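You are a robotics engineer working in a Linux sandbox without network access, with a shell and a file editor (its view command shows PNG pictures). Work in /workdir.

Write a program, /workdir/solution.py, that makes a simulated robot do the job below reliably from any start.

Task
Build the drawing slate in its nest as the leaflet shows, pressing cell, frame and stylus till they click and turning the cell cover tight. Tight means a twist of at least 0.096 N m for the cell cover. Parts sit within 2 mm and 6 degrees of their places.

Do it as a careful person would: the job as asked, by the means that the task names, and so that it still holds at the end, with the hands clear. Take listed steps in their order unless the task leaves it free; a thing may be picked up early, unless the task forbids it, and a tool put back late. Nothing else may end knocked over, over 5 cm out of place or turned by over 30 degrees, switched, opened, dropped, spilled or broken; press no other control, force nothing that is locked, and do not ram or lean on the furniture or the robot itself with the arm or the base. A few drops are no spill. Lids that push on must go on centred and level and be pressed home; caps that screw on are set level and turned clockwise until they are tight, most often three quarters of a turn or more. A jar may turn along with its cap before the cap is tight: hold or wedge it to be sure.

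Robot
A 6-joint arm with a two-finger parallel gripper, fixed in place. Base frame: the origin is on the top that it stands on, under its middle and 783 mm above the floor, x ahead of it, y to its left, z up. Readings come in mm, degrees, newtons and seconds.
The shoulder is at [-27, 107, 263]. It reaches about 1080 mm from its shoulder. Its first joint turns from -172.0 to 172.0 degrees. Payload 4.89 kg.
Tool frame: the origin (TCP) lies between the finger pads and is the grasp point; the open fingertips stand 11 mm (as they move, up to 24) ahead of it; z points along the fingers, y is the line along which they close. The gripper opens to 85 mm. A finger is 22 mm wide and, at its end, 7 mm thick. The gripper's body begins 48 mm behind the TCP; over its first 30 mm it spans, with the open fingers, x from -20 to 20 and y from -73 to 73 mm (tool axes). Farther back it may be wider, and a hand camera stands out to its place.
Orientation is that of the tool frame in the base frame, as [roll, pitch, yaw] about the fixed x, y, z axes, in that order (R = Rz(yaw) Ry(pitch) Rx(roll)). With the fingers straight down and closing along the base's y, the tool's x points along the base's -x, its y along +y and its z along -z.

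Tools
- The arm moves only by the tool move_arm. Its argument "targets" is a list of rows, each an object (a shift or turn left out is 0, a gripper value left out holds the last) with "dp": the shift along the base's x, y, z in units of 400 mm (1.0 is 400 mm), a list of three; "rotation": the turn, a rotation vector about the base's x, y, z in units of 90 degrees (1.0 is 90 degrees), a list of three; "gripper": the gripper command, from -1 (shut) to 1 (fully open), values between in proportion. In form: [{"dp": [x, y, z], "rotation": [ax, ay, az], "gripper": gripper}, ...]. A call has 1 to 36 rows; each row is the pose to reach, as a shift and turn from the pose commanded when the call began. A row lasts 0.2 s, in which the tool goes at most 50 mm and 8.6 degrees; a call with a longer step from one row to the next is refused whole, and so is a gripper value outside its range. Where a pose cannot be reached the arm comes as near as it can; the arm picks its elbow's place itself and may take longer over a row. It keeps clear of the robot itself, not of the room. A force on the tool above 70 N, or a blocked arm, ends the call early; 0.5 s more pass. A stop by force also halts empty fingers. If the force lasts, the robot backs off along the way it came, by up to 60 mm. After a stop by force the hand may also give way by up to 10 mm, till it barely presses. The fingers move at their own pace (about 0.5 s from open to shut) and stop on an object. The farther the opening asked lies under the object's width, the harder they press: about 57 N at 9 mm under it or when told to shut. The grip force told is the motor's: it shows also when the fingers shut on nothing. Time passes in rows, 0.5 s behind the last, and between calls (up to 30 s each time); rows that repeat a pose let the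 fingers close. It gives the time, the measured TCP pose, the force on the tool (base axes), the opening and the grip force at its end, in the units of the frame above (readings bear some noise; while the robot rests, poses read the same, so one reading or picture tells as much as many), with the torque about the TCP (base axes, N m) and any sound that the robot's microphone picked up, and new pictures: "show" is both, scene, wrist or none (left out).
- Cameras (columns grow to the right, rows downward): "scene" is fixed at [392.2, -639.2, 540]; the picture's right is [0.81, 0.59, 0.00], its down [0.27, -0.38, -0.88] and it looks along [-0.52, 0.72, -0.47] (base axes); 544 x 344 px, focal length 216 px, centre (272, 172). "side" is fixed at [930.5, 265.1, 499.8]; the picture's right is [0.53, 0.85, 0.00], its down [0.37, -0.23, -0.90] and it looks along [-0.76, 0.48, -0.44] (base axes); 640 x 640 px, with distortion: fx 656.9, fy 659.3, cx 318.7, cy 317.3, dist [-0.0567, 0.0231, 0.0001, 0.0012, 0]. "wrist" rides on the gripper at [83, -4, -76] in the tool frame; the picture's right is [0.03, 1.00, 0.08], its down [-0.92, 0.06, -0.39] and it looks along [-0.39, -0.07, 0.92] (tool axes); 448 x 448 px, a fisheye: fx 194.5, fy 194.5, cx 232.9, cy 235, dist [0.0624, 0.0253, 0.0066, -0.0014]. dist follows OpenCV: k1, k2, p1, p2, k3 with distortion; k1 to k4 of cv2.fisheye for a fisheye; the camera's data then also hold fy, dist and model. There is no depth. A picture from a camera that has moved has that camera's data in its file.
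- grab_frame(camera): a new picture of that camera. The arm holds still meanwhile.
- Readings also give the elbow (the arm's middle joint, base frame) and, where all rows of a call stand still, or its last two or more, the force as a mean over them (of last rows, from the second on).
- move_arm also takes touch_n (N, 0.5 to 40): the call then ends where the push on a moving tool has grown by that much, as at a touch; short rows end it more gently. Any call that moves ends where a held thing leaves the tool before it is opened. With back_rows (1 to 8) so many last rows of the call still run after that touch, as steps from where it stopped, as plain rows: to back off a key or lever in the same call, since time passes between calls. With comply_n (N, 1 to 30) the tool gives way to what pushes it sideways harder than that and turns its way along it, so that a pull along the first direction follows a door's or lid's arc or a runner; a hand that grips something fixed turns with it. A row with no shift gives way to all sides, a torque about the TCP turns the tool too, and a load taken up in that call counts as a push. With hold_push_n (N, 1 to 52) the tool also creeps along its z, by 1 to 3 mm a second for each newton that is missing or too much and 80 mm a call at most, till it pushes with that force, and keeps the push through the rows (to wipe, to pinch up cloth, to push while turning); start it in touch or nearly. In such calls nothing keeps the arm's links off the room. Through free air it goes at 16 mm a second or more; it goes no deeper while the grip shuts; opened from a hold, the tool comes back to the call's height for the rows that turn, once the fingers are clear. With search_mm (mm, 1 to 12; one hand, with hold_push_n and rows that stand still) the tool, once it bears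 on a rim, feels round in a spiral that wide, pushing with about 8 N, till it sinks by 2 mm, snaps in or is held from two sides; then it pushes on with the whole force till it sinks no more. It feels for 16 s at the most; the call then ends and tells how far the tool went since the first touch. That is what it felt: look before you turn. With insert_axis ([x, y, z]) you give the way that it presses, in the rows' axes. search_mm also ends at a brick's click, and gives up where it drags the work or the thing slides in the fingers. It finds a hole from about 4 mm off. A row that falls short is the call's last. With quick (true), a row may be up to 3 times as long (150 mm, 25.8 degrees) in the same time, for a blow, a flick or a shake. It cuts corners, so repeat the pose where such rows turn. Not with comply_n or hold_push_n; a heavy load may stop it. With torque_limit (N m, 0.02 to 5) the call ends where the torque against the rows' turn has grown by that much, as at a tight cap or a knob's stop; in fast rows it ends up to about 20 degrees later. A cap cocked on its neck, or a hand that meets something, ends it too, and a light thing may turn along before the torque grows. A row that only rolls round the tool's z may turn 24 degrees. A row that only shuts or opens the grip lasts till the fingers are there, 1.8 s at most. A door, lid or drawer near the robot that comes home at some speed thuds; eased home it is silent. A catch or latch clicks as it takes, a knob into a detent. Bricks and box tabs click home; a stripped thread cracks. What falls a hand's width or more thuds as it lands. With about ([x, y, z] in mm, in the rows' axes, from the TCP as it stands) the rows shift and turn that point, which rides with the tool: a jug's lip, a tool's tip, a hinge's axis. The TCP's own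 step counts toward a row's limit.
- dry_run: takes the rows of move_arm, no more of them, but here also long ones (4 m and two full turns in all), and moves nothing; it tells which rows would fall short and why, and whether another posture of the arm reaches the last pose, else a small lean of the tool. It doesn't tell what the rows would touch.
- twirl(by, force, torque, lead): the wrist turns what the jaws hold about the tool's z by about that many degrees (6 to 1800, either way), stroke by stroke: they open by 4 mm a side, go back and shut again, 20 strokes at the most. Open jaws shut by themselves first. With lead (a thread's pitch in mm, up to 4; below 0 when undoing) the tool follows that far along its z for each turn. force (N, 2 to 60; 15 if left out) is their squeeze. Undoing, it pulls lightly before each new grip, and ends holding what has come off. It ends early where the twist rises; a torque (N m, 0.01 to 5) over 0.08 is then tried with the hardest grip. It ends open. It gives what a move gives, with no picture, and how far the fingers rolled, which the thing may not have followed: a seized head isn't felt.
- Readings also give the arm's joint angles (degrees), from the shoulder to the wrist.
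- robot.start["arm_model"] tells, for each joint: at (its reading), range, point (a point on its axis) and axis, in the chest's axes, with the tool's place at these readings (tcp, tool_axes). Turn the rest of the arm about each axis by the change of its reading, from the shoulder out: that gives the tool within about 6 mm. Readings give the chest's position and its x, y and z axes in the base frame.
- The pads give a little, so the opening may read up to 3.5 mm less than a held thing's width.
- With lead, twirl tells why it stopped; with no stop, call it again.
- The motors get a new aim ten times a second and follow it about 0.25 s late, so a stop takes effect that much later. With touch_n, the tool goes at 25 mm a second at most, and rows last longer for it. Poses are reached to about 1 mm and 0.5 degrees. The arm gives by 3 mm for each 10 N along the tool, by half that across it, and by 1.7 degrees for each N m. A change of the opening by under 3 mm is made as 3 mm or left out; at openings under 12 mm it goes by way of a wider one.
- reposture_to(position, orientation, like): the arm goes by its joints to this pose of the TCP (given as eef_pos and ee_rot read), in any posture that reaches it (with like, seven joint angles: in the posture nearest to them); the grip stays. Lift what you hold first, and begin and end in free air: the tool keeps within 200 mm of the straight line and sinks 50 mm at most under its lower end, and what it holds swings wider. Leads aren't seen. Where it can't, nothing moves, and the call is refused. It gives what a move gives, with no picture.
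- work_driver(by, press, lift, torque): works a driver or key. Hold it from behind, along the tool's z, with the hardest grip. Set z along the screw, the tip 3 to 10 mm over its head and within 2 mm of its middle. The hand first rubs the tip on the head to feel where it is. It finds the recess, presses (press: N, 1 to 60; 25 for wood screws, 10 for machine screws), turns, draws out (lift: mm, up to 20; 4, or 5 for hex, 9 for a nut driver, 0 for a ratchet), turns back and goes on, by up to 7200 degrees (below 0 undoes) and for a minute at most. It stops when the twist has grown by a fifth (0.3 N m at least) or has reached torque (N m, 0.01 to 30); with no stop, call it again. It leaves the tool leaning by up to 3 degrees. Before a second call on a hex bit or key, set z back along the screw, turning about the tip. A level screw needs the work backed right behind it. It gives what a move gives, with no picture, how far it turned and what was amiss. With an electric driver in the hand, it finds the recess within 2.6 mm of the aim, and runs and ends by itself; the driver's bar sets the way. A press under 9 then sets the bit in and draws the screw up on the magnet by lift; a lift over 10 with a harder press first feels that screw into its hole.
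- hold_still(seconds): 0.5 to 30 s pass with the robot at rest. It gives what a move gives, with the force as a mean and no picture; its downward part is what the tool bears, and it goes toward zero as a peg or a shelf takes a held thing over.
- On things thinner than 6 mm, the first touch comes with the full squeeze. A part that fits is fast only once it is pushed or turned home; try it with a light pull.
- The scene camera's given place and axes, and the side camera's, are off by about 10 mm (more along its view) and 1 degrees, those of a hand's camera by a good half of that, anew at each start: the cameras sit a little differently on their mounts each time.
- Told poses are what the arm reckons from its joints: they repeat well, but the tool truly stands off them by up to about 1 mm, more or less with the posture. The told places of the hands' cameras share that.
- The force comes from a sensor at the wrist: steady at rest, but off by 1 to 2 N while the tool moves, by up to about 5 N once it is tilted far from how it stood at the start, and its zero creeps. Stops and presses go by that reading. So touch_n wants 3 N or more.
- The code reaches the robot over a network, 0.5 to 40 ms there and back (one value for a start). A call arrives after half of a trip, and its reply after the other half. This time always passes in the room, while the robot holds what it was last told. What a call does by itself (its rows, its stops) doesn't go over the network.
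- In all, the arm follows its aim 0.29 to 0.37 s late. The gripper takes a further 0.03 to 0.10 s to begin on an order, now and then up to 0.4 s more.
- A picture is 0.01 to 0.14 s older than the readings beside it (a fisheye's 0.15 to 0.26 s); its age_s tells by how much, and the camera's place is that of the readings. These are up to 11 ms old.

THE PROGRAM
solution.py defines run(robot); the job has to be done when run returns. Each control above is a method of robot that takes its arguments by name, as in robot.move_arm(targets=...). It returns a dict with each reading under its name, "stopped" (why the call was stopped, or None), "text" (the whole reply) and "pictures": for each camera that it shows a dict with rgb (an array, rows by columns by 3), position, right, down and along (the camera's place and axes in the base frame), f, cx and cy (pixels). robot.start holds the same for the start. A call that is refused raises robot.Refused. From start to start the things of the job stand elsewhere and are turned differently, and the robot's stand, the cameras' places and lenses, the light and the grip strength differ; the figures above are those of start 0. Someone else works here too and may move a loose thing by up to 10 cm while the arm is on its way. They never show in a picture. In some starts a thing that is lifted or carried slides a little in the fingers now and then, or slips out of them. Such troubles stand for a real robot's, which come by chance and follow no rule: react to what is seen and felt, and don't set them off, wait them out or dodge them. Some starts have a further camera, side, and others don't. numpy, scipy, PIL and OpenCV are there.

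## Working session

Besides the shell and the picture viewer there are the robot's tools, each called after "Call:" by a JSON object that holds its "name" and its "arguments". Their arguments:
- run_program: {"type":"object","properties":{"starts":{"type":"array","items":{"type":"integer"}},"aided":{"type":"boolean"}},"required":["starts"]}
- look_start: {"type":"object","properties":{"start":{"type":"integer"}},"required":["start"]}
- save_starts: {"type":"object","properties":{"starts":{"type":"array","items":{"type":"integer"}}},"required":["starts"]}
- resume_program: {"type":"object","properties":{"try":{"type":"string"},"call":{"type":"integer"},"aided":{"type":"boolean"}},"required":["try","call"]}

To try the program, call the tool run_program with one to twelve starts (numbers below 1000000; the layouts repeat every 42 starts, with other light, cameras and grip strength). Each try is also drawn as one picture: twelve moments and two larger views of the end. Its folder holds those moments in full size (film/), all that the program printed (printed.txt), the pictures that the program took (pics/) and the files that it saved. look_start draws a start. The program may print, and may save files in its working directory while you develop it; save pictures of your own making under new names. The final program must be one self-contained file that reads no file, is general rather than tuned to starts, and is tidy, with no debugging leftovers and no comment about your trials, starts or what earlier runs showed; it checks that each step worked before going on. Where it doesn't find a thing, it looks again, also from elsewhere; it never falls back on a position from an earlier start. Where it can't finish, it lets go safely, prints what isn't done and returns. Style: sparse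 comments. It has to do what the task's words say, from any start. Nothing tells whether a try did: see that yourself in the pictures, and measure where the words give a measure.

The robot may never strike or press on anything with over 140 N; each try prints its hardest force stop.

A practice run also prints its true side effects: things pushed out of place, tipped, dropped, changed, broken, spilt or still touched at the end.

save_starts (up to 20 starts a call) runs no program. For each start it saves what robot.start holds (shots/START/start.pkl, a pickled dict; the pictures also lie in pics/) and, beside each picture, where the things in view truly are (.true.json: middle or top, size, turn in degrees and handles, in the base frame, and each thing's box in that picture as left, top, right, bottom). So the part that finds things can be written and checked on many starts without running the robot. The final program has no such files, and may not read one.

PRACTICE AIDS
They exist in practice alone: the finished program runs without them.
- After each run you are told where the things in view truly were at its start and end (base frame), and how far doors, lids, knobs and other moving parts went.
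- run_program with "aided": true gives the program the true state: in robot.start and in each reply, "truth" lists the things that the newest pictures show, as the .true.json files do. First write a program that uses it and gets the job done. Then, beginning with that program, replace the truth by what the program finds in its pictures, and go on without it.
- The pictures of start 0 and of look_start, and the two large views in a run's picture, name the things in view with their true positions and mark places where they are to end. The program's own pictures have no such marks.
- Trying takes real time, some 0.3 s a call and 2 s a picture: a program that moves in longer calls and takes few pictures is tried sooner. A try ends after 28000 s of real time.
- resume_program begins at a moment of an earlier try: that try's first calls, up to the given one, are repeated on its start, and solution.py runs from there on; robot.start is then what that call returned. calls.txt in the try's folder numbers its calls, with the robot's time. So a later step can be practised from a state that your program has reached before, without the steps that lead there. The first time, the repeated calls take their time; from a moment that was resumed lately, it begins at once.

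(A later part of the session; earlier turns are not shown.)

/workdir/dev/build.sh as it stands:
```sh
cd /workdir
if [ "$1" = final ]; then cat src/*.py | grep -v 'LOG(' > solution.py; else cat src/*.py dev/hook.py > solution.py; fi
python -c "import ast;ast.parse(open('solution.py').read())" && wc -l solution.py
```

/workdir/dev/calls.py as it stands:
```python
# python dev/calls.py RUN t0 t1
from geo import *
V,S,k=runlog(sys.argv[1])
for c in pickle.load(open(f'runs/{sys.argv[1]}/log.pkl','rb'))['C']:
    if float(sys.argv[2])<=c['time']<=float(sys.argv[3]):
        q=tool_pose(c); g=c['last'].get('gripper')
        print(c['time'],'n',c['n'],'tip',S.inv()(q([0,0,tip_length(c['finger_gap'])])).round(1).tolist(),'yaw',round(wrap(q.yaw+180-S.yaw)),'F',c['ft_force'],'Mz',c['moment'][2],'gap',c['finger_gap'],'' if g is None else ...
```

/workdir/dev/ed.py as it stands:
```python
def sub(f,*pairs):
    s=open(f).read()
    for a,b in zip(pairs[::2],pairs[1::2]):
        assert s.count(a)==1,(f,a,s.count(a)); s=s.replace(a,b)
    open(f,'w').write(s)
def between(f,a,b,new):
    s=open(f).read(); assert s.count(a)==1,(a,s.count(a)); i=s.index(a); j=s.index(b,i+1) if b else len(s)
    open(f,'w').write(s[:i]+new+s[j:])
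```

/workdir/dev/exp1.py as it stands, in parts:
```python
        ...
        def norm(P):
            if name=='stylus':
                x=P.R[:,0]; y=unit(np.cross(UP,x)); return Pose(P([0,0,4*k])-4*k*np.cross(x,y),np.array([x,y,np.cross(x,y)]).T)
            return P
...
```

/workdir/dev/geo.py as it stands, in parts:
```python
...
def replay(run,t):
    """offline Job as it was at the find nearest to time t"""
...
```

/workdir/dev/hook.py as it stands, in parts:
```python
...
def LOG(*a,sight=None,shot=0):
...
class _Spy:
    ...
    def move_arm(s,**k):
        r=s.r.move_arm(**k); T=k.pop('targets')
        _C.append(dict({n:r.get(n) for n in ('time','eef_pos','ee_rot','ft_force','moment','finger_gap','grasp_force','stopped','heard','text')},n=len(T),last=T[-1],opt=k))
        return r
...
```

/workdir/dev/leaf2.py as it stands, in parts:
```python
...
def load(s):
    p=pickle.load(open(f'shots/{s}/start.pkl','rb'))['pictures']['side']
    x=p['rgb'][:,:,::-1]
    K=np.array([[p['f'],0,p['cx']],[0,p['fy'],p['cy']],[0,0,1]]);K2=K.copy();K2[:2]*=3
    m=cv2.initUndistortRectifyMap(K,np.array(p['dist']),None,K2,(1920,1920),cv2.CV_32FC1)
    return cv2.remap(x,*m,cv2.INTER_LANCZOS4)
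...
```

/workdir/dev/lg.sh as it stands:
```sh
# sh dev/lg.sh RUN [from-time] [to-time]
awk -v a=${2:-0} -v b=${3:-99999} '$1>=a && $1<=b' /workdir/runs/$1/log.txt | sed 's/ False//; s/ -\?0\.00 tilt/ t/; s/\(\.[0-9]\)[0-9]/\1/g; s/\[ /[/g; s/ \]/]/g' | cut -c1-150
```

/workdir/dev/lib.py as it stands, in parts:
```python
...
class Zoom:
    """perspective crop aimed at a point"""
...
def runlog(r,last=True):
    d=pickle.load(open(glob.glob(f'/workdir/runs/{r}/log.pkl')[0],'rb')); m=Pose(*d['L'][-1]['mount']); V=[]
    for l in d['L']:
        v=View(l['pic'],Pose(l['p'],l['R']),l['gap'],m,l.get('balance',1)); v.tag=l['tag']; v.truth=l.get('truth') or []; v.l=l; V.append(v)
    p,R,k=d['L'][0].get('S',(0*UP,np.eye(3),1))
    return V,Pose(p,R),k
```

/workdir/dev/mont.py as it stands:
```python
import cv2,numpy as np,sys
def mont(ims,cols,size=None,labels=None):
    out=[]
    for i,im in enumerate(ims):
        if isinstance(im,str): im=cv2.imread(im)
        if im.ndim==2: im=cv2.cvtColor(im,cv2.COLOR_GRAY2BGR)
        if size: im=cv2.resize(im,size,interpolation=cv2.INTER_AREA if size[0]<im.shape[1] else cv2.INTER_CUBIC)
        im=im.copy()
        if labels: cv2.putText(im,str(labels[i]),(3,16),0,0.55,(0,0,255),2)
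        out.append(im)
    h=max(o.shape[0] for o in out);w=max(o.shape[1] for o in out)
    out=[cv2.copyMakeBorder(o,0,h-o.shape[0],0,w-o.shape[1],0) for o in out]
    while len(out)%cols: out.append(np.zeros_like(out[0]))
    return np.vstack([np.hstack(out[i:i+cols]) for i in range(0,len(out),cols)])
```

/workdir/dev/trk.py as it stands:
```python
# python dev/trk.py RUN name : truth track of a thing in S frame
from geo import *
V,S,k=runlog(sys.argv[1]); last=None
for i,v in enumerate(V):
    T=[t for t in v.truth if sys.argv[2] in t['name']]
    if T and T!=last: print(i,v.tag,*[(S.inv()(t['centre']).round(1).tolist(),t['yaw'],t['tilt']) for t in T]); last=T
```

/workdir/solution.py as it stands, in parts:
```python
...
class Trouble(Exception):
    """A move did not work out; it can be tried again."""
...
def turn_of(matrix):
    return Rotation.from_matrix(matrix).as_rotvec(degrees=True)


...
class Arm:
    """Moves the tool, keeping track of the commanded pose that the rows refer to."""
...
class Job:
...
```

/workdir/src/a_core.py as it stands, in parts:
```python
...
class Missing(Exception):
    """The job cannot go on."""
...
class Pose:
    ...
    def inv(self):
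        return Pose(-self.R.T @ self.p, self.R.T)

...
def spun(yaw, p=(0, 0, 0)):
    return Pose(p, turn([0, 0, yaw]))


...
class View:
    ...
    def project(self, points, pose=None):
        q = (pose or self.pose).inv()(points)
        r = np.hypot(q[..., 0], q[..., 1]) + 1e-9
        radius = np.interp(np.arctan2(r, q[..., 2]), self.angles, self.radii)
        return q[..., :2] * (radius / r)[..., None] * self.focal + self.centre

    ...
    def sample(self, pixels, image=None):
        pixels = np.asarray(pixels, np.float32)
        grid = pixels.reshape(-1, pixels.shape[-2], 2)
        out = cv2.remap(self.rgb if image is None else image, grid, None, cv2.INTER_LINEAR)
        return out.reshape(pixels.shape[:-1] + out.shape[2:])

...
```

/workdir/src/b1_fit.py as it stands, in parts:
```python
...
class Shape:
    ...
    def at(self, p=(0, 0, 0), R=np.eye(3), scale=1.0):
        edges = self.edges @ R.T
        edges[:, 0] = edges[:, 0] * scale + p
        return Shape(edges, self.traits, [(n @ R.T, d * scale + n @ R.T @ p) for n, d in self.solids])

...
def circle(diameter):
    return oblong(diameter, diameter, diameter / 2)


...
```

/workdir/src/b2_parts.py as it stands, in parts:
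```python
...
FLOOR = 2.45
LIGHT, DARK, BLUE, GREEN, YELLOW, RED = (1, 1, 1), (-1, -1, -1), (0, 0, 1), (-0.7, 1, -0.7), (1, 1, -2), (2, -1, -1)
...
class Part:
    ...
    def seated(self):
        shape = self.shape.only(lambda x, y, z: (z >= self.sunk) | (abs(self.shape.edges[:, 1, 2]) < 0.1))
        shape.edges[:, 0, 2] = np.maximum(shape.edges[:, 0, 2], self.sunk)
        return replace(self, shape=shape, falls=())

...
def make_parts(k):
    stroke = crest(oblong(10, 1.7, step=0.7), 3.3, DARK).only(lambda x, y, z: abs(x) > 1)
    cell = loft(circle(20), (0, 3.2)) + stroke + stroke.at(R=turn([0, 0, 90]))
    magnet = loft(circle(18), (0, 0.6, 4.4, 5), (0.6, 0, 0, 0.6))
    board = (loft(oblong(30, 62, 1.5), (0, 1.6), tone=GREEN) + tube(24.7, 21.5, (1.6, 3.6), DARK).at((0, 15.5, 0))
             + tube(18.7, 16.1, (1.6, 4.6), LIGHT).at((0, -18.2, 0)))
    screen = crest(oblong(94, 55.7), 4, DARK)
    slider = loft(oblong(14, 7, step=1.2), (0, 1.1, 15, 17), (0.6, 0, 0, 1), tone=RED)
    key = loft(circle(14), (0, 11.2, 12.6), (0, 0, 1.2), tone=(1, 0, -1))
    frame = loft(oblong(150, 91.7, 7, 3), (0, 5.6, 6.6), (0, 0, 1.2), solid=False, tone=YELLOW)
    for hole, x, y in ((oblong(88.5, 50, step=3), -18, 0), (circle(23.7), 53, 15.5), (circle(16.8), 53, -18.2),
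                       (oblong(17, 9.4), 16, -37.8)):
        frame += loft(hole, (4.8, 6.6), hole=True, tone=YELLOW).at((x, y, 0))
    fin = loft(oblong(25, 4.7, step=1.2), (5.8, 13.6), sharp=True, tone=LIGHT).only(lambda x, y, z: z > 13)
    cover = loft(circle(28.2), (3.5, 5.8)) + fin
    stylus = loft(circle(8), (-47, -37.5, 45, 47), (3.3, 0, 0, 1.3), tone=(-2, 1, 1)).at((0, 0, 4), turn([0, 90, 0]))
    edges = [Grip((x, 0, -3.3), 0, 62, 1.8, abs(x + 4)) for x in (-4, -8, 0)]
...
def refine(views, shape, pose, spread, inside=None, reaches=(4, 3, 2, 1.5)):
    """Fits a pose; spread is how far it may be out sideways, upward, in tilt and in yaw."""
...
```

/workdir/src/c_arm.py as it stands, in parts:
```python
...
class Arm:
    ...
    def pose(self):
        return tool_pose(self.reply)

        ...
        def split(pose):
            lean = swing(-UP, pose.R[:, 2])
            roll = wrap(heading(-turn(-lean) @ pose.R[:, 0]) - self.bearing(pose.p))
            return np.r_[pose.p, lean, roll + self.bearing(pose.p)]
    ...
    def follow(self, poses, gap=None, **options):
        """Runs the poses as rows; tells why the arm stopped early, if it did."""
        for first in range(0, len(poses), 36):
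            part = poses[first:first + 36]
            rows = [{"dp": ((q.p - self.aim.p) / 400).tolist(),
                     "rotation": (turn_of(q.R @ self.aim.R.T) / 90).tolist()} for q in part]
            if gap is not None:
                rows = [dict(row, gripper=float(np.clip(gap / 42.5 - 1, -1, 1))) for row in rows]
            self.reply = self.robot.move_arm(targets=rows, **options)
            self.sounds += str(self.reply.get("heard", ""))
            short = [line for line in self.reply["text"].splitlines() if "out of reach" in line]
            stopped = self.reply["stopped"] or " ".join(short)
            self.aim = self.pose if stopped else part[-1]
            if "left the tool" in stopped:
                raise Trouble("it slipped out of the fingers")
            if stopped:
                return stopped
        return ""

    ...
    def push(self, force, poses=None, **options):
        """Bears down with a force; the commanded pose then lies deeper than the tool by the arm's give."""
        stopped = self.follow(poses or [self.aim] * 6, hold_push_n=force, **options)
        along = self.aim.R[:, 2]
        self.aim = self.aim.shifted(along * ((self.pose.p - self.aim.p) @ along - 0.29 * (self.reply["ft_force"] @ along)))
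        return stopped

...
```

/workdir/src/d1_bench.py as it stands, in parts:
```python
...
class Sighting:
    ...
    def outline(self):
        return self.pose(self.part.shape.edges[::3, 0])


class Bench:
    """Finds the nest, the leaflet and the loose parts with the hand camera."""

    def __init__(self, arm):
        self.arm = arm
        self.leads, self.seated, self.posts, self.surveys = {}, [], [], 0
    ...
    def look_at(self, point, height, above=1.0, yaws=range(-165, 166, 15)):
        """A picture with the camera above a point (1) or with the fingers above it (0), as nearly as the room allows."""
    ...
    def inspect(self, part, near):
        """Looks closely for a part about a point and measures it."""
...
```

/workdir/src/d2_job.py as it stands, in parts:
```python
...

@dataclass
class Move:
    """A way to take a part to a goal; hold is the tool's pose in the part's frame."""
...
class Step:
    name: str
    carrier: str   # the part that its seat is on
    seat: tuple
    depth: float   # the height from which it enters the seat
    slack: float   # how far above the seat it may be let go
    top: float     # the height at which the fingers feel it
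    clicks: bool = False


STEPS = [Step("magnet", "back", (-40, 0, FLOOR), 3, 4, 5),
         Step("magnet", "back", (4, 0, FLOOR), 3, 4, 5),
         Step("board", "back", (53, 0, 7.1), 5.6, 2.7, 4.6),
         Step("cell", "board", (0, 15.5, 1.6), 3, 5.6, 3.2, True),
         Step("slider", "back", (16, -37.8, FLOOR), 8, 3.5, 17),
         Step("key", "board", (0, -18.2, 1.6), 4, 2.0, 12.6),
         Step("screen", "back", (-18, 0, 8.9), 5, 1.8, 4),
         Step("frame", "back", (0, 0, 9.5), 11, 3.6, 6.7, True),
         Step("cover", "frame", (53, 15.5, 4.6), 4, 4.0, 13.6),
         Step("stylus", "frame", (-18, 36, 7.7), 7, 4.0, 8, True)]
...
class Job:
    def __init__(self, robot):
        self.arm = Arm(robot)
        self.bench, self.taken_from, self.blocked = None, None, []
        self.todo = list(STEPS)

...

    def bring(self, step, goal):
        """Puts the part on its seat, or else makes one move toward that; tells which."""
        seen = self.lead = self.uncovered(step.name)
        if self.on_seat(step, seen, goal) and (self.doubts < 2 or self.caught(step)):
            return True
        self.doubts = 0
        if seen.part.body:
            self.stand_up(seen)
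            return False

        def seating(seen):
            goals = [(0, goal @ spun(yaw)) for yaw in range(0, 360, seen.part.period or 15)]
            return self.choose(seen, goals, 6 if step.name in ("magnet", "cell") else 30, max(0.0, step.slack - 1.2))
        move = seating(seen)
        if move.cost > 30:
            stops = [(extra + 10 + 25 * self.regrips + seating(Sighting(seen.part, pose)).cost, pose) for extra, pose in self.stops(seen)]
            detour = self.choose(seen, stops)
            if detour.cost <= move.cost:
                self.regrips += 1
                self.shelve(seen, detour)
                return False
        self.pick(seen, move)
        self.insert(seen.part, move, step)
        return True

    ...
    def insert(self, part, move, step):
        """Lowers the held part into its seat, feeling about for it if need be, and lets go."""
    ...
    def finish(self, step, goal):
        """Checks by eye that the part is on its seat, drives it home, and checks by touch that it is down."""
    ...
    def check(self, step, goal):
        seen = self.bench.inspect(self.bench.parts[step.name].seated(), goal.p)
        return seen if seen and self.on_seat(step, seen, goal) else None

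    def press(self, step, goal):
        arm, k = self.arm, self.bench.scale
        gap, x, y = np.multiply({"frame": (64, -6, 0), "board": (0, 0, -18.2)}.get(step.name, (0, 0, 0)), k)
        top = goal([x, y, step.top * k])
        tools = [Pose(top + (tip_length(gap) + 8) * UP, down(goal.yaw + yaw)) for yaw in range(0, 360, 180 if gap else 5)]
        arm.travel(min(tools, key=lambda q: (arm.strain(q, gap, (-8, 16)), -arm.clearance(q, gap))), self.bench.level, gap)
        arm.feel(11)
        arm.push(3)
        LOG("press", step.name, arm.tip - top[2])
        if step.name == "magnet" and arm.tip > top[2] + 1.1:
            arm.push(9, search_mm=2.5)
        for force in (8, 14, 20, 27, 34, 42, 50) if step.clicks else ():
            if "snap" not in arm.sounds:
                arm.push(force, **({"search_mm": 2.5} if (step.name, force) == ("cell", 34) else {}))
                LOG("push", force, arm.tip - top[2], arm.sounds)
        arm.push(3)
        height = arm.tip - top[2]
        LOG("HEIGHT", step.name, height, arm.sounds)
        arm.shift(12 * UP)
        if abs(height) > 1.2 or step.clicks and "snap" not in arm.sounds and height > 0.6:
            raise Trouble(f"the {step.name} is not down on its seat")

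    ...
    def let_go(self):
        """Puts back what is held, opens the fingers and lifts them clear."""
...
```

```bash
cd /workdir && python dev/calls.py 036_start28 606 690 | cut -c1-150; python dev/trk.py 036_start28 key | tail -4; sh dev/lg.sh 036_start28 600 690 | cut -c1-130;  python dev/calls.py 036_start34 590 600 | cut -c1-150
```

```text
607.1 n 5 tip [-6.2, 34.5, 28.5] yaw -180 F [-0.7, 1.0, -1.5] Mz -0.01 gap 20.4  22.4   
608.9 n 5 tip [-6.2, 34.5, 28.7] yaw -180 F [-0.5, 1.2, -1.0] Mz -0.01 gap 20.4  22.5   
613.3 n 20 tip [-6.1, 34.5, 13.0] yaw -180 F [-0.9, 1.2, -0.2] Mz -0.01 gap 20.4  23.3 {'touch_n': 3.5} stopped in row 19: the force on the tool chang
615.0 n 3 tip [-6.0, 34.6, 13.2] yaw -180 F [-1.2, 1.0, -0.7] Mz -0.01 gap 25.2 25.6 0.1   
616.9 n 6 tip [-6.2, 34.6, 29.4] yaw -180 F [-0.7, 0.3, -1.9] Mz -0.02 gap 25.2  0.1   
618.3 n 3 tip [-6.5, 34.8, 36.2] yaw -180 F [-0.8, 1.0, -1.9] Mz -0.01 gap 25.2  0.1   
622.5 n 13 tip [-41.9, -64.1, 71.5] yaw -120 F [-1.3, 1.3, -1.6] Mz -0.02 gap 85.2 85.0 0.1   
626.8 n 17 tip [0.3, 0.3, 71.3] yaw -30 F [-0.7, 0.6, -0.8] Mz -0.01 gap 85.2 85.0 0.0   
630.8 n 15 tip [0.4, 0.6, 71.1] yaw -105 F [-1.0, -0.2, -1.2] Mz -0.01 gap 85.2 85.0 0.0   
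635.8 n 19 tip [-6.5, -0.5, 24.0] yaw 0 F [-0.7, 0.5, -0.8] Mz 0.0 gap 63.2 63.0 0.1   
638.3 n 10 tip [-6.2, -0.7, 17.5] yaw 0 F [-0.7, 1.1, 0.4] Mz -0.01 gap 63.2  0.1 {'touch_n': 3.5} stopped in row 10: the force on the tool changed by
640.2 n 6 tip [-6.0, -0.9, 17.4] yaw 0 F [-1.4, 0.7, 3.3] Mz -0.02 gap 63.6  0.5 {'hold_push_n': 3}  
642.1 n 6 tip [-5.7, -0.9, 17.1] yaw 0 F [-2.7, 0.0, 8.0] Mz -0.06 gap 63.6  1.9 {'hold_push_n': 8}  
644.0 n 6 tip [-5.3, -0.8, 16.7] yaw 0 F [-2.2, 1.1, 13.4] Mz -0.06 gap 64.4  5.0 {'hold_push_n': 14}  
646.0 n 6 tip [-5.3, -0.6, 15.7] yaw 0 F [-7.0, 0.5, 21.3] Mz -0.21 gap 62.4  9.2 {'hold_push_n': 20}  snap
647.9 n 6 tip [-5.6, -0.7, 16.0] yaw 0 F [-0.8, 2.4, 3.4] Mz -0.06 gap 60.8  2.5 {'hold_push_n': 3}  
648.8 n 1 tip [-6.7, -0.4, 26.8] yaw 0 F [-0.5, 0.8, -1.2] Mz -0.01 gap 63.6  0.0  stopped in row 1: the held thing left the tool; the commande 
650.1 n 3 tip [-6.7, -0.4, 28.5] yaw 0 F [-0.4, 0.8, -1.7] Mz -0.01 gap 69.6 69.6 0.1   
651.2 n 2 tip [-6.6, -0.4, 43.5] yaw 0 F [-1.0, 1.0, -1.4] Mz -0.02 gap 69.6  0.0   
654.8 n 13 tip [35.1, -68.3, 71.2] yaw -60 F [-1.1, 1.1, -1.5] Mz -0.01 gap 85.2 85.0 0.1   
657.0 n 6 tip [0.1, 0.1, 71.3] yaw -60 F [-0.7, 0.9, -1.3] Mz -0.01 gap 85.2 85.0 0.0   
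659.2 n 6 tip [34.6, -68.2, 71.4] yaw -60 F [-0.8, 1.0, -1.2] Mz 0.0 gap 85.2 85.0 0.1   
662.0 n 9 tip [0.3, -0.6, 70.9] yaw -30 F [-0.3, 0.5, -1.4] Mz -0.02 gap 85.2 85.0 0.1   
665.0 n 9 tip [-5.3, -0.3, 23.8] yaw 0 F [-1.1, 1.7, -0.9] Mz -0.01 gap 63.2 63.0 0.1   
667.5 n 10 tip [-5.1, -0.4, 16.3] yaw 0 F [-0.9, 1.0, -0.2] Mz -0.02 gap 63.2  0.5 {'touch_n': 3.5} stopped in row 10: the force on the tool changed b
669.5 n 6 tip [-5.1, -0.5, 16.3] yaw 0 F [-1.7, 0.8, 3.6] Mz -0.02 gap 63.6  0.5 {'hold_push_n': 3}  
671.4 n 6 tip [-5.1, -0.5, 16.3] yaw 0 F [-2.4, 0.9, 3.9] Mz -0.02 gap 63.6  0.5 {'hold_push_n': 3}  
672.3 n 1 tip [-5.5, 0.3, 26.0] yaw 0 F [-1.0, 0.7, -1.5] Mz -0.02 gap 63.2  0.0   
673.7 n 3 tip [-5.5, 0.3, 41.2] yaw 0 F [-1.2, 1.0, -1.4] Mz -0.02 gap 63.2  0.1   
677.3 n 13 tip [34.9, -68.0, 70.4] yaw -60 F [-1.3, 0.6, -1.7] Mz -0.02 gap 85.2 85.0 0.0   
679.6 n 7 tip [0.2, 0.1, 70.2] yaw -45 F [-0.6, 1.3, -0.9] Mz -0.02 gap 85.2 85.0 0.1   
682.7 n 10 tip [104.7, -241.5, 40.1] yaw -40 F [-0.4, 1.1, -1.3] Mz -0.03 gap 85.2 85.0 0.1   
685.7 n 6 tip [49.9, -190.5, 40.2] yaw -40 F [-0.6, 0.7, -1.2] Mz -0.01 gap 85.2 85.0 0.1   
65  ([52.5, -18.6, 23.7], 52.0, 0)
66  ([53.2, -17.8, 14.7], 52.0, 0)
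74  ([52.5, -18.6, 14.7], 52.0, 0)
97  ([40.5, -18.6, 22.7], -2.0, 0)
  604 #80 carried -0.1 | hand [5.4 35.3 -3.9] 0 tilt 1
  613 #81 poke 0 0 [-0.1 0.1 -1.7] slid 0.0
  631 #84 inspect frame [-0.2 -0.5 10.7] 0.2 1.0 [0.4 0.5 0.3] | err [-0.3 0.4 0.4] -0.1 tilt 0
  631 #84 CHECK frame [-0.2 -0.5 1.3] 0.2 1.0
  640 #84 press frame 1.3
  642 #84 push 8 1.0 
  644 #84 push 14 0.6 
  646 #84 push 20 -0.2 snap
  648 #84 HEIGHT frame -0.0 snap
  649 #84 TROUBLE frame it slipped out of the fingers
  657 #86 inspect frame [0.6 -0.3 9.1] 0.0 1.2 [0.4 0.4] | err [0.2 0.1 -0.1] -0.3 tilt 0
  657 #86 CHECK frame [0.6 -0.3 -0.1] 0.0 1.2
  662 #88 inspect frame [0.6 -0.0 8.3] 0.0 2.7 [0.4 0.5] | err [0.1 0.2 -0.9] -0.3 tilt 0
  662 #88 CHECK frame [0.6 -0.0 -0.9] 0.0 2.7
  670 #88 press frame 0.3
  671 #88 HEIGHT frame 0.3 snap
  680 #90 inspect frame [0.2 -0.3 8.9] 0.0 3.3 [0.4 0.4] | err [0.1 -0.2 -0.3] -0.3 tilt 0
  680 #90 CHECK frame [0.2 -0.3 -0.3] 0.0 3.3
  686 #92 inspect cover [49.7 -190.7 -7.8] 128.4 0.0 [0.7 0.6] | err [0.2 0.4 0.1] t 0
  686 #92 choose 64.2 27.7 [0. 0. 24.8] lean 0.0 yaw -44.9
591.2 n 6 tip [-5.2, 0.1, 17.2] yaw 0 F [-0.1, 1.2, 8.3] Mz 0.03 gap 63.6  1.8 {'hold_push_n': 8}  
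593.0 n 6 tip [-5.2, 0.3, 16.8] yaw 0 F [-0.4, 0.7, 13.6] Mz 0.03 gap 63.9  4.4 {'hold_push_n': 14}  
594.8 n 6 tip [-4.9, 0.4, 16.5] yaw 0 F [-2.2, 1.9, 19.7] Mz 0.02 gap 64.3  6.9 {'hold_push_n': 20}  
596.6 n 6 tip [-4.8, 0.3, 16.4] yaw 0 F [-4.1, 4.2, 27.4] Mz 0.03 gap 63.6  9.8 {'hold_push_n': 27}  
597.9 n 6 tip [-4.8, 0.5, 16.5] yaw 0 F [0.0, 0.5, -0.3] Mz 0.02 gap 64.3  0.3 {'hold_push_n': 34} stopped in row 4: the held thing left the tool; the
599.3 n 3 tip [-4.4, 0.8, 18.5] yaw 0 F [0.1, 0.4, -0.1] Mz 0.02 gap 70.0 70.3 0.1   
```

```bash
cd /workdir && cat > dev/at.py <<'EOF'
# python dev/at.py RUN i,j,k x,y,z size : zoom on an S-frame point
from geo import *
V,S,k=runlog(sys.argv[1]); ims=[]
for i in map(int,sys.argv[2].split(',')):
    im=Zoom(V[i],S(eval(sys.argv[3])),float(sys.argv[4]),330).im; cv2.putText(im,f'{i}',(5,20),0,.6,(255,0,0),2); ims.append(im)
while len(ims)>4 and len(ims)%4: ims.append(ims[0]*0)
cv2.imwrite('v/a.png',np.vstack([np.hstack(ims[i:i+4]) for i in range(0,len(ims),4)]))
EOF
python dev/at.py 036_start28 75,80,81,82,83,84,85,97 50,-18,15 70
```

```text
(no output)
```

View /workdir/v/a.png

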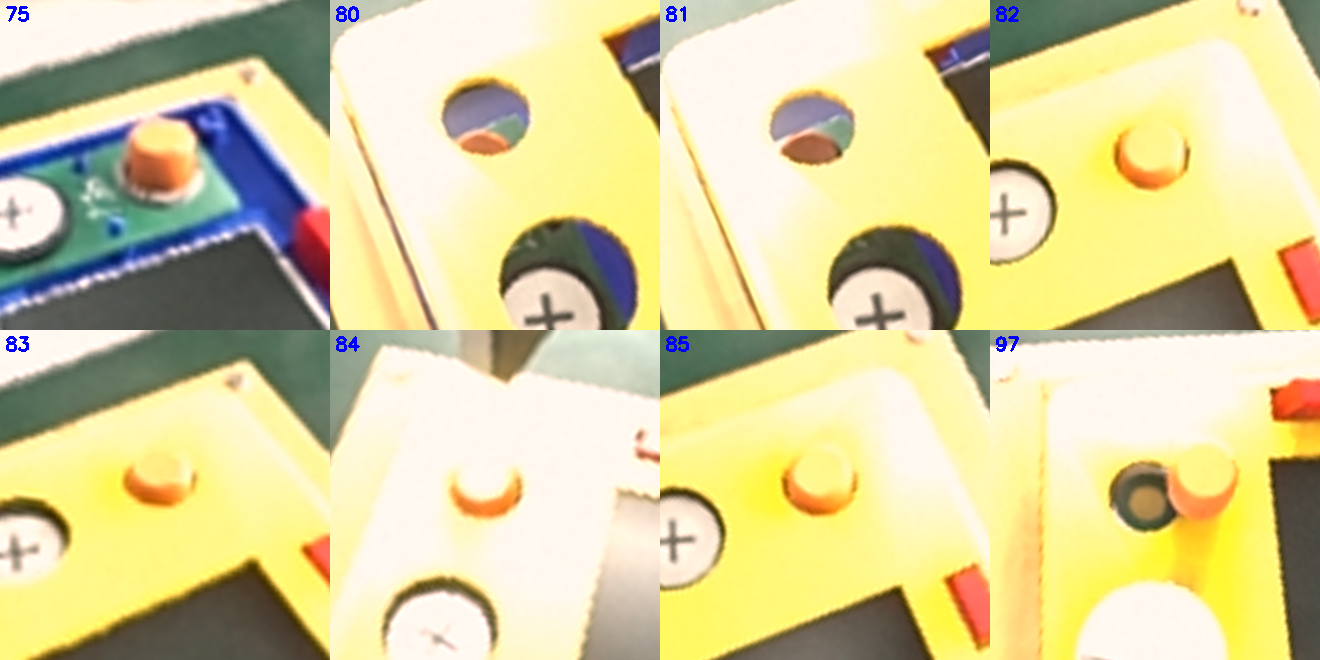

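```bash
cd /workdir && python dev/calls.py 036_start28 700 730 | cut -c1-120; python dev/at.py 036_start28 90,95,96,97 50,-5,18 80;  sh dev/lg.sh 036_start34 785 860 | cut -c1-130 | grep -v " push "; sh dev/lg.sh 036_start40 318 360 | cut -c1-130 | grep -v " push "
```

```text
717.0 n 3 tip [50.0, -190.7, 48.7] yaw -40 F [-0.5, 1.1, -1.9] Mz -0.03 gap 85.2  0.0   
720.4 n 10 tip [50.0, -190.8, 18.0] yaw -81 F [-1.2, 0.1, -1.3] Mz -0.01 gap 44.0 43.8 0.0   
722.2 n 5 tip [49.8, -190.9, 11.1] yaw -81 F [-1.0, 0.6, -1.5] Mz -0.02 gap 36.0 35.8 0.0   
725.3 n 12 tip [50.0, -190.9, -6.3] yaw -81 F [-0.3, 0.3, -1.1] Mz 0.0 gap 36.0  0.1 {'touch_n': 3.5}  
726.8 n 3 tip [50.0, -190.9, -7.1] yaw -81 F [-0.6, 0.3, -1.3] Mz -0.01 gap 27.6 23.8 22.9   
728.6 n 5 tip [49.8, -190.9, 5.0] yaw -81 F [-1.0, 0.7, -1.7] Mz -0.02 gap 27.6  22.3   
  787 #94 press cover -0.2
  788 #94 HEIGHT cover -0.2 
  794 #96 inspect stylus [-174.7 120.3 -7.7] -169.7 0.0 [0.7 0.7] | err [0.4 -0.0 -0.4] -0.3 tilt 75
  794 #96 choose 90.0 7.9 [-11.9 0. 25.2] lean 0.0 yaw 35.2
  799 #97 pre [-0.0 -0.1 -0.2] [0.7 0.7 0.7] | err [0.3 -0.1 -0.6] -0.3 tilt 75
  812 #98 grip [-0.3 0. 0.1] -0.4 21.4 | hand [12.7 -0.3 -3.9] 0 tilt 71
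  821 #99 shelved [0.2 0.1 -0.1] | hand [12.8 -0.2 -3.8] 0 tilt 71
  830 #101 inspect stylus [-175.3 119.8 -7.3] -144.6 0.1 [0.8 0.7] | err [-0.3 -0. -0.0] -0.1 tilt 75
  830 #101 choose 64.9 7.9 [0. 0. 25.2] lean 0.0 yaw 0.0
  838 #102 pre [0.1 0.0 -0.2] [0.8 0.7 0.8] | err [-0.2 0.0 -0.2] 0.0 tilt 75
  846 #103 grip [0.2 0. -0.3] -0.4 50.1 | hand [0.0 -0.3 -3.1] -180 tilt 73
  853 #104 carried -0.4 | hand [-0.1 -0.1 -3.2] -180 tilt 73
  320 #42 inspect cell [134.7 -138.7 5.0] -93.0 0.0 [0.9 0.7] | err [0.3 0.0 -0.1] t 0
  320 #42 choose 104.0 20.5 [1.0 1.8 24.0] lean 12.0 yaw -60.0
  326 #43 pre [-0.0 0.0 0.1] [0.9 0.7 0.6] | err [0.3 0.0 -0.0] t 0
  336 #44 grip [-0.0 -0. -0.2] -0.1 16.2 | hand [7.6 -0.5 -2.6] -151 tilt 0
  347 #45 shelved [-0.3 -0.3 2.1] | hand [7.5 -0.3 -2.3] -151 tilt 0
  357 #47 inspect cell [-18.5 25.0 2.5] -32.1 0.0 [0.9 0.7] | err [0.3 0.9 0.1] t 0
  357 #47 choose 19.4 20.5 [0. 0. 22.9] lean 0.0 yaw -59.8
```

View /workdir/v/a.png

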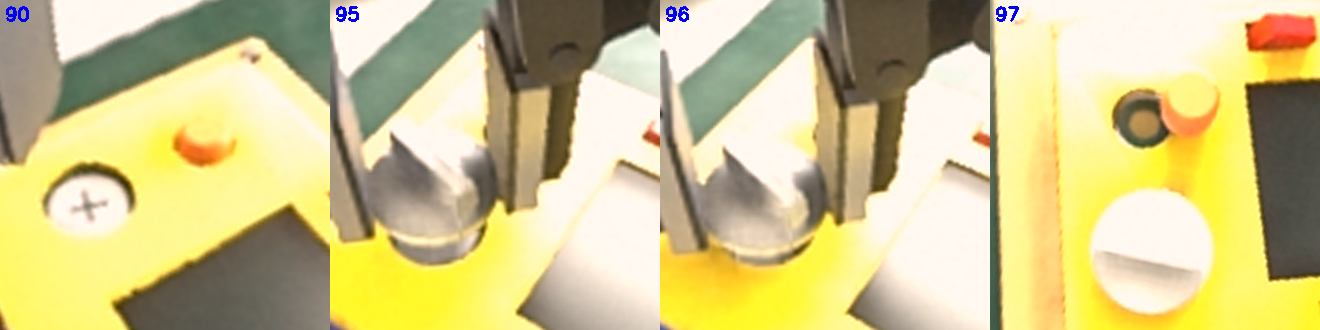

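```bash
cd /workdir && python dev/calls.py 036_start28 730 752 | cut -c1-120; cat > dev/t.py <<'EOF'
from geo import *
import time
job,seen,V=replay('036_start28',686); b=job.bench
for s in b.seated: print(s.part.name,b.slate.inv()(s.pose.p),round(s.pose.tilt,1))
EOF
python dev/t.py
```

```text
731.3 n 10 tip [51.8, 15.2, 28.8] yaw -45 F [-0.6, 0.5, -0.9] Mz -0.02 gap 27.6  22.3   
733.1 n 5 tip [52.0, 15.0, 23.9] yaw -45 F [-1.0, 0.7, -1.0] Mz -0.01 gap 27.6  21.5   
734.8 n 5 tip [52.1, 15.0, 23.9] yaw -45 F [-0.8, 0.6, -1.8] Mz -0.01 gap 27.6  21.8   
736.5 n 5 tip [52.2, 15.1, 23.9] yaw -45 F [-0.8, 0.3, -1.0] Mz -0.02 gap 27.6  21.9   
739.4 n 13 tip [52.5, 14.7, 16.3] yaw -45 F [-0.4, 1.6, 0.1] Mz -0.02 gap 27.6  22.4 {'touch_n': 3.5} stopped in row 11:
741.0 n 3 tip [52.5, 14.7, 16.6] yaw -45 F [-0.7, 1.1, -1.0] Mz -0.01 gap 32.4 32.8 0.0   
742.9 n 6 tip [52.8, 14.8, 32.6] yaw -45 F [-0.7, 0.4, -2.1] Mz -0.03 gap 32.4  0.0   
744.3 n 3 tip [52.8, 15.2, 36.2] yaw -45 F [-1.5, 0.4, -1.7] Mz -0.03 gap 32.4  0.0   
747.8 n 12 tip [32.2, -58.4, 40.7] yaw -102 F [-0.3, 1.0, -1.2] Mz -0.01 gap 85.2 85.0 0.0   
751.8 n 11 tip [52.1, 16.2, 40.6] yaw -57 F [-0.7, 0.4, -1.8] Mz -0.02 gap 85.2 85.0 0.0   
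magnet [-39.07  -0.24   1.27] 0.0
magnet [ 4.13 -0.61  1.08] 0.0
board [52.52  0.17  6.41] 0.0
cell [53.32 15.55 10.16] 0.0
slider [ 16.38 -37.1    1.54] 0.0
key [ 53.   -17.77   7.57] 0.0
screen [-17.88  -0.38   7.97] 0.2
frame [ 0.24 -0.31  8.99] 3.4
```

```bash
cd /workdir && python dev/at.py 036_start28 91,92,93,94 50,-5,18 110; ls runs/036_start28/ runs/036_start28/film; python dev/trk.py 036_start28 key | head; python dev/trk.py 035_start28 key | head -5; python dev/trk.py 033_start0 key | head -5
```

```text
runs/036_start28/:
calls.txt
film
film.png
log.pkl
log.txt
pics
printed.txt
solution.py

runs/036_start28/film:
00_0s.png
01_44s.png
02_67s.png
03_116s.png
04_168s.png
05_212s.png
06_304s.png
07_378s.png
08_525s.png
09_722s.png
10_806s.png
11_927s.png
0  ([125.1, -203.4, -1.4], 11.0, 0)
63 key:grip ([125.9, -204.0, -1.4], 11.0, 0)
64 key:carried ([52.5, -17.2, 28.7], 52.0, 0)
65  ([52.5, -18.6, 23.7], 52.0, 0)
66  ([53.2, -17.8, 14.7], 52.0, 0)
74  ([52.5, -18.6, 14.7], 52.0, 0)
97  ([40.5, -18.6, 22.7], -2.0, 0)
0  ([125.6, -203.1, -1.3], 11.0, 0)
63 key:grip ([127.0, -203.0, -1.3], 11.0, 0)
64 key:carried ([53.3, -17.7, 29.7], 80.0, 0)
65  ([53.3, -17.7, 24.7], 80.0, 0)
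66  ([51.9, -17.8, 14.7], 78.0, 0)
0  ([39.5, -92.3, -1.8], -138.0, 0)
75 key:grip ([39.5, -92.3, -0.8], -138.0, 1)
76 key:carried ([52.0, -17.2, 31.1], -145.0, 1)
77  ([53.0, -17.3, 26.1], -145.0, 1)
78  ([53.1, -16.4, 15.1], -148.0, 0)
```

View /workdir/v/a.png

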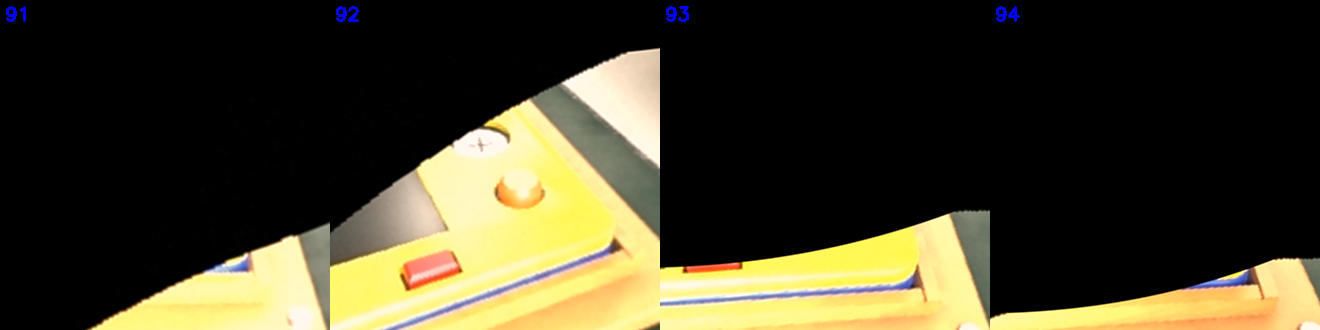

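```bash
cd /workdir && cat > dev/e.py <<'EOF'
from ed import *
sub('src/c_arm.py','if "left the tool" in stopped:','if "left the tool" in stopped and len(self.load):')
sub('src/d1_bench.py','@dataclass\nclass Sighting','@dataclass(eq=False)\nclass Sighting')
f='src/d2_job.py'
sub(f,'''    clicks: bool = False
''','''    clicks: bool = False
    hides: tuple = ()
''','8.9), 5, 1.8, 4),','8.9), 5, 1.8, 4, hides=("magnet",)),','6.7, True),','6.7, True, ("board", "screen")),','4.0, 13.6),','4.0, 13.6, hides=("cell",)),')
between(f,'        self.todo = list(STEPS)','    def bring','''        self.todo, self.done = list(STEPS), []

    def build(self):
        self.bench = Bench(self.arm)
        for _ in range(len(STEPS) + 6):
            self.bench.seated.append(self.install(self.todo[0]))
            self.done.append(self.todo.pop(0))
            if not self.todo or self.todo[0].hides:
                self.review()
            if not self.todo:
                return
        raise Missing("parts keep leaving their seats")

    def seat(self, step):
        bench = self.bench
        carrier = next((seen.pose for seen in bench.seated if seen.part.name == step.carrier), bench.slate)
        return carrier @ Pose(np.multiply(step.seat, bench.scale))

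    def review(self):
        """Looks whether the loose-fitting parts in view still sit in place, and takes up again the steps of those that don't."""
        bench = self.bench
        skipped = sum((step.hides for step in self.done), ("cover",))
        view, gone = bench.look_at(bench.slate([10, -10, 0]), 60), []
        for step, seen in zip(self.done, bench.seated):
            if step.name not in skipped and not step.clicks:
                pose, match = refine([view], seen.part.shape, seen.pose, (1, 0, 0, 2))
                LOG("review", step.name, match, pose.p - seen.pose.p)
                if (match[0] < 0.5 or np.linalg.norm(pose.p - seen.pose.p) > 2) and not self.check(step, self.seat(step)):
                    gone.append((step, seen))
        for step, seen in gone:
            LOG("TROUBLE", step.name, "gone from its seat")
            self.done.remove(step)
            bench.seated.remove(seen)
            bench.leads[step.name].insert(0, seen)
            self.todo = sorted(self.todo + [step], key=STEPS.index)

    def install(self, step):
        """Gets a part home, whatever comes between; gives it as it then sits."""
        goal, trouble = self.seat(step), "it could not be held the right way"
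        self.arm.sounds, self.regrips, self.doubts, self.threaded = "", 0, 0, False
        for _ in range(14):
            try:
                if self.bring(step, goal):
                    self.doubts += 1
                    seen = self.finish(step, goal)
                    self.bench.leads[step.name].pop(0)
                    return replace(seen, pose=spun(seen.pose.yaw, [*seen.pose.p[:2], goal.p[2]]))
            except Trouble as error:
                LOG("TROUBLE", step.name, str(error)[:150])
                trouble = error
                self.let_go()
        raise Missing(f"the {step.name} would not go in: {trouble}")

''')
sub(f,'''        arm.push(3)
        height =''','''        for _ in range(1 + step.clicks):
            arm.push(3)
        height =''')
EOF
python dev/e.py; sh dev/build.sh; cat > dev/t.py <<'EOF'
# review test: match at the seat, part there / not there
from geo import *
import collections
SE={'magnet':(-40,0,FLOOR),'board':(53,0,7.1),'slider':(16,-37.8,FLOOR),'key':(53,-18.2,8.7),'screen':(-18,0,8.9)}
D=collections.defaultdict(list)
for f in sorted(glob.glob('runs/03[56]*/log.pkl')):
    run=f.split('/')[1]; d=pickle.load(open(f,'rb')); V,S,k=runlog(run); P=make_parts(k)
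    tops=[(s['name'],s['views'][0]) for s in d['S'] if s['tag']=='inspect' and (abs(S.inv()(s['p'])[:2])<[70,45]).all() and np.linalg.norm(S.inv()(s['p'])[:2]-[-18,26])>7]
    order=[s.name for s in STEPS]
    for n,i in tops:
        for m,p in SE.items():
            if m=='magnet': p=(4,0,FLOOR); there=not(n=='magnet' and i==tops[0][1]); 
            else: there=order.index(n)>=order.index(m)
            if m=='magnet' and (order.index(n)>=6 or n=='magnet' and there) or m in('board','screen') and order.index(n)>=7: continue
            g=S@Pose(np.multiply(p,k)); pose,match=refine([V[i]],P[m].seated().shape,g,(1,0,0,2))
            D[m,there,order.index(n)>=7].append((match[0],run,i))
for key,v in sorted(D.items()):
    v.sort(); print(key,len(v),np.percentile([x[0] for x in v],[0,5,25,50,95,100]),[x[1][-2:]+':'+str(x[2]) for x in (v[:3] if key[1] else v[-2:])])
EOF
python dev/t.py
```

```text
1580 solution.py
('board', False, False) 34 [0.06 0.06 0.07 0.09 0.14 0.17] ['28:22', '37:21']
('board', True, False) 102 [0.44 0.47 0.53 0.58 0.68 0.72] ['41:76', '37:74', '30:77']
('key', False, False) 102 [0.01 0.01 0.04 0.16 0.31 0.37] ['38:49', '28:58']
('key', True, False) 34 [0.5  0.59 0.74 0.81 0.89 0.9 ] ['28:66', '28:66', '33:71']
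('key', True, True) 96 [0.07 0.12 0.22 0.29 0.48 0.75] ['27:98', '38:103', '36:102']
('magnet', False, False) 17 [0.4  0.41 0.51 0.59 0.76 0.81] ['34:21', '28:22']
('magnet', True, False) 85 [0.44 0.49 0.58 0.63 0.75 0.88] ['41:60', '27:55', '38:57']
('screen', False, False) 119 [0.08 0.11 0.15 0.23 0.35 0.38] ['23:63', '28:66']
('screen', True, False) 17 [0.89 0.9  0.93 0.94 0.96 0.96] ['27:72', '23:71', '41:76']
('slider', False, False) 85 [0.19 0.22 0.25 0.28 0.35 0.37] ['33:29', '27:29']
('slider', True, False) 51 [0.55 0.57 0.69 0.77 0.9  0.91] ['28:66', '28:58', '29:85']
('slider', True, True) 96 [0.19 0.3  0.4  0.47 0.63 0.71] ['38:95', '25:93', '39:94']
```

```bash
cd /workdir && cat > dev/e.py <<'EOF'
from ed import *
sub('src/d1_bench.py','''        return self.pose(self.part.shape.edges[::3, 0])
''','''        return self.pose(self.part.shape.edges[::3, 0])

    def bareness(self, view):
        """The share of its top's place where the blue back or the green board shows instead."""
        spots = np.vstack([circle(20) * size / 20 for size in (0.3, 0.55, 0.7)])
        red, green, blue = view.sample(view.project(self.pose(np.c_[spots, np.ones(len(spots))] * self.part.size))).T
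        return np.mean(np.maximum(green, blue) > 1.15 * red + 3)
''')
sub('dev/t.py',"pose,match=refine([V[i]],P[m].seated().shape,g,(1,0,0,2))","match=[Sighting(P[m],g).bareness(V[i])]","(v[:3] if key[1] else v[-2:])","(v[:2] if not key[1] else v[-7:])")
EOF
python dev/e.py; python dev/t.py | grep -v board
```

```text
('key', False, False) 102 [0.25 0.32 0.39 0.47 1.   1.  ] ['34:47', '37:47']
('key', True, False) 34 [0. 0. 0. 0. 0. 0.] ['38:73', '39:64', '39:72', '40:71', '40:79', '41:68', '41:76']
('key', True, True) 96 [0. 0. 0. 0. 0. 0.] ['40:109', '41:84', '41:86', '41:88', '41:90', '41:98', '41:106']
('magnet', False, False) 17 [1. 1. 1. 1. 1. 1.] ['23:21', '25:21']
('magnet', True, False) 85 [0.   0.   0.   0.   0.   0.03] ['40:71', '41:42', '41:44', '41:52', '41:60', '41:68', '35:39']
('screen', False, False) 119 [0.19 0.82 0.85 0.88 0.94 0.95] ['23:55', '23:63']
('screen', True, False) 17 [0. 0. 0. 0. 0. 0.] ['35:110', '36:72', '37:74', '38:73', '39:72', '40:79', '41:76']
('slider', False, False) 85 [0.64 0.92 1.   1.   1.   1.  ] ['28:48', '34:47']
('slider', True, False) 51 [0. 0. 0. 0. 0. 0.] ['39:72', '40:60', '40:71', '40:79', '41:60', '41:68', '41:76']
('slider', True, True) 96 [0. 0. 0. 0. 0. 0.] ['40:109', '41:84', '41:86', '41:88', '41:90', '41:98', '41:106']
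```

```bash
cd /workdir && cat > dev/e.py <<'EOF'
from ed import *
f='src/d2_job.py'
sub(f,'''    hides: tuple = ()
''','',', hides=("magnet",))',')',', ("board", "screen"))',')',', hides=("cell",))',')','self.todo[0].hides','self.todo[0].name in ("screen", "frame")')
between(f,'    def review','    def install','''    def review(self):
        """Looks whether the loose-fitting parts still sit in place, and takes up again the steps of those that don't."""
        bench = self.bench
        view = bench.look_at(bench.slate([30, -20, 0]), 55)
        for step, seen in list(zip(self.done, bench.seated)):
            if step.name in ("magnet", "slider", "key", "screen") and seen.bareness(view) > 0.15:
                LOG("TROUBLE", step.name, "gone from its seat", seen.bareness(view))
                self.done.remove(step)
                bench.seated.remove(seen)
                bench.leads[step.name].insert(0, seen)
                self.todo = sorted(self.todo + [step], key=STEPS.index)

''')
EOF
python dev/e.py; sh dev/build.sh; cat > dev/t.py <<'EOF'
from geo import *
job,seen,V=replay('036_start28',686); b=job.bench
import lib; lib.LOG=lambda *a,**k: print(*a)
for i in (85,97,98): print([ (s.part.name,round(s.bareness(V[i]),2)) for s in b.seated])
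key=b.seated.pop(5); b.look_at=lambda p,hh,above=1,y=None: V[97 if above else 98]
print(b.inspect(b.parts['key'],key.pose.p))
EOF
python dev/t.py
```

```text
1579 solution.py
[('magnet', np.float64(0.0)), ('magnet', np.float64(0.0)), ('board', np.float64(0.0)), ('cell', np.float64(0.0)), ('slider', np.float64(0.0)), ('key', np.float64(0.0)), ('screen', np.float64(0.0)), ('frame', np.float64(0.0))]
[('magnet', np.float64(0.0)), ('magnet', np.float64(0.0)), ('board', np.float64(0.0)), ('cell', np.float64(0.0)), ('slider', np.float64(0.0)), ('key', np.float64(0.0)), ('screen', np.float64(0.0)), ('frame', np.float64(0.0))]
[('magnet', np.float64(0.0)), ('magnet', np.float64(0.0)), ('board', np.float64(0.0)), ('cell', np.float64(0.0)), ('slider', np.float64(0.0)), ('key', np.float64(0.0)), ('screen', np.float64(0.0)), ('frame', np.float64(0.0))]
None
```

```bash
cd /workdir && python dev/evalcheck.py key loose > v/1.txt; cat > dev/e.py <<'EOF'
from ed import *
sub('src/b2_parts.py','tone=(1, 0, -1))','tone=RED)')
sub('src/d1_bench.py','where the blue back or the green board shows instead','where the blue back, the green board or a dark hole shows instead','np.maximum(green, blue) > 1.15 * red + 3)','(np.maximum(green, blue) > 1.15 * red + 3) | (red < 100 * bool(self.part.colour)))')
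EOF
python dev/e.py; (python dev/evalcheck.py key loose > v/2.txt & python dev/evalcheck.py key >> v/1.txt; wait); cat v/1.txt v/2.txt; cat > dev/t.py <<'EOF'
from geo import *
job,seen,V=replay('036_start28',686); b=job.bench
print([b.seated[5].bareness(V[i]) for i in (85,97,98)])
R=[]
for f in sorted(glob.glob('runs/03[3-6]*/log.pkl')):
    run=f.split('/')[1]; d=pickle.load(open(f,'rb')); V,S,k=runlog(run)
    i=[s['views'][0] for s in d['S'] if s['name']=='frame'][-1]
    R.append(V[i].sample(V[i].project(S(np.array([[16,-37.8,19.4],[53,-18.2,21.3]])*k)))[:,0])
print(np.sort(R,0)[:4].T)
EOF
python dev/t.py
```

```text
key 40 rms [0.57 0.57 0.78 1.46] min match 0.68
    032_start26 53 [ 0.55 -0.28 -2.05  0.  ] [0.84 0.86]
    033_start11 74 [ 1.28 -1.32 -0.18  0.  ] [0.7  0.76]
    036_start41 63 [ 0.1   1.03 -1.39  6.15] [0.85 0.86]
key 35 rms [0.61 0.46 1.42 2.77] min match 0.46
    032_start26 58 [-0.  -0.  -3.1  0. ] [0.86 0.71]
    032_start32 85 [ 1.1   0.29 -2.39 11.  ] [0.8  0.66]
    033_start11 80 [ 1.25 -0.7  -1.88  0.  ] [0.49 0.58]
    033_start9 66 [-0.1   0.47 -2.28  0.  ] [0.89 0.69]
    035_start25 67 [ 0.89 -1.61 -1.06  0.  ] [0.67 0.66]
    035_start28 67 [-1.29  0.59  2.74  0.  ] [0.34 0.52 0.52]
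    035_start29 86 [-0.15  0.31 -2.05  3.4 ] [0.9  0.65]
    035_start30 70 [-0.46 -0.26 -2.02  0.  ] [0.81 0.6 ]
    036_start28 67 [-0.04 -0.22 -0.3  11.65] [0.68 0.54]
    036_start39 65 [ 0.47 -0.13 -1.83  0.  ] [0.87 0.7 ]
key 40 rms [0.56 0.56 0.77 1.48] min match 0.67
    032_start26 53 [ 0.53 -0.28 -2.01  0.  ] [0.84 0.86]
    033_start11 74 [ 1.22 -1.32 -0.13  0.  ] [0.67 0.75]
    036_start41 63 [ 0.11  1.02 -1.38  6.48] [0.82 0.86]
[np.float64(0.0), np.float64(0.2708333333333333), np.float64(0.0)]
[[163.05 209.5  217.25 218.31]
 [212.67 222.83 223.9  229.49]]
```

```bash
cd /workdir && cat > dev/e.py <<'EOF'
from ed import *
sub('src/b2_parts.py','(0, 0, 1.2), tone=RED)','(0, 0, 1.2), tone=(3, -1, -3))')
sub('src/d1_bench.py','red < 100 *','red < 120 *')
EOF
python dev/e.py; cat > dev/drop.py <<'EOF'

# ---- dev only: let go of parts on the way, to practise the recovery
_D=dict(left=None,arm=False)
_ins=Job.insert
def _insert(self,part,move,step):
    if _D['left'] is None:
        _D['rng']=np.random.default_rng(int(np.asarray(self.arm.robot.start['pictures']['wrist']['rgb']).sum())+SEED); _D['left']=list(_D['rng'].choice(DROPS,COUNT,replace=False))
    _D['arm']=part.name in _D['left']
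    if _D['arm']: _D['left'].remove(part.name)
    return _ins(self,part,move,step)
Job.insert=_insert
_fol=Arm.follow
def _follow(self,poses,gap=None,**o):
    if not _D['arm']: return _fol(self,poses,gap,**o)
    _D['arm']=False; j=int(_D['rng'].uniform(1,max(2,len(poses)-4))); part=poses[:min(36,j+2)]
    rows=[{"dp": ((q.p - self.aim.p) / 400).tolist(),"rotation": (turn_of(q.R @ self.aim.R.T) / 90).tolist()} for q in part]
    for r in rows[-2:]: r['gripper']=min(1,(self.gap+5)/42.5-1)
    self.reply=dict(self.robot.move_arm(targets=rows),text='left the tool'); self.aim=part[-1]
    raise Trouble('TEST DROP')
Arm.follow=_follow
EOF
cat > dev/build.sh <<'EOF'
cd /workdir
if [ "$1" = final ]; then cat src/*.py | grep -v 'LOG(' > solution.py; else cat src/*.py dev/hook.py > solution.py; fi
if [ "$1" = drop ]; then echo "DROPS='$2'.split(',');COUNT=$3;SEED=${4:-0}" >> solution.py; cat dev/drop.py >> solution.py; fi
python -c "import ast;ast.parse(open('solution.py').read())" && wc -l solution.py
EOF
sh dev/build.sh drop magnet,board,cell,slider,key,screen,frame,cover,stylus 4
```

```text
1600 solution.py
```

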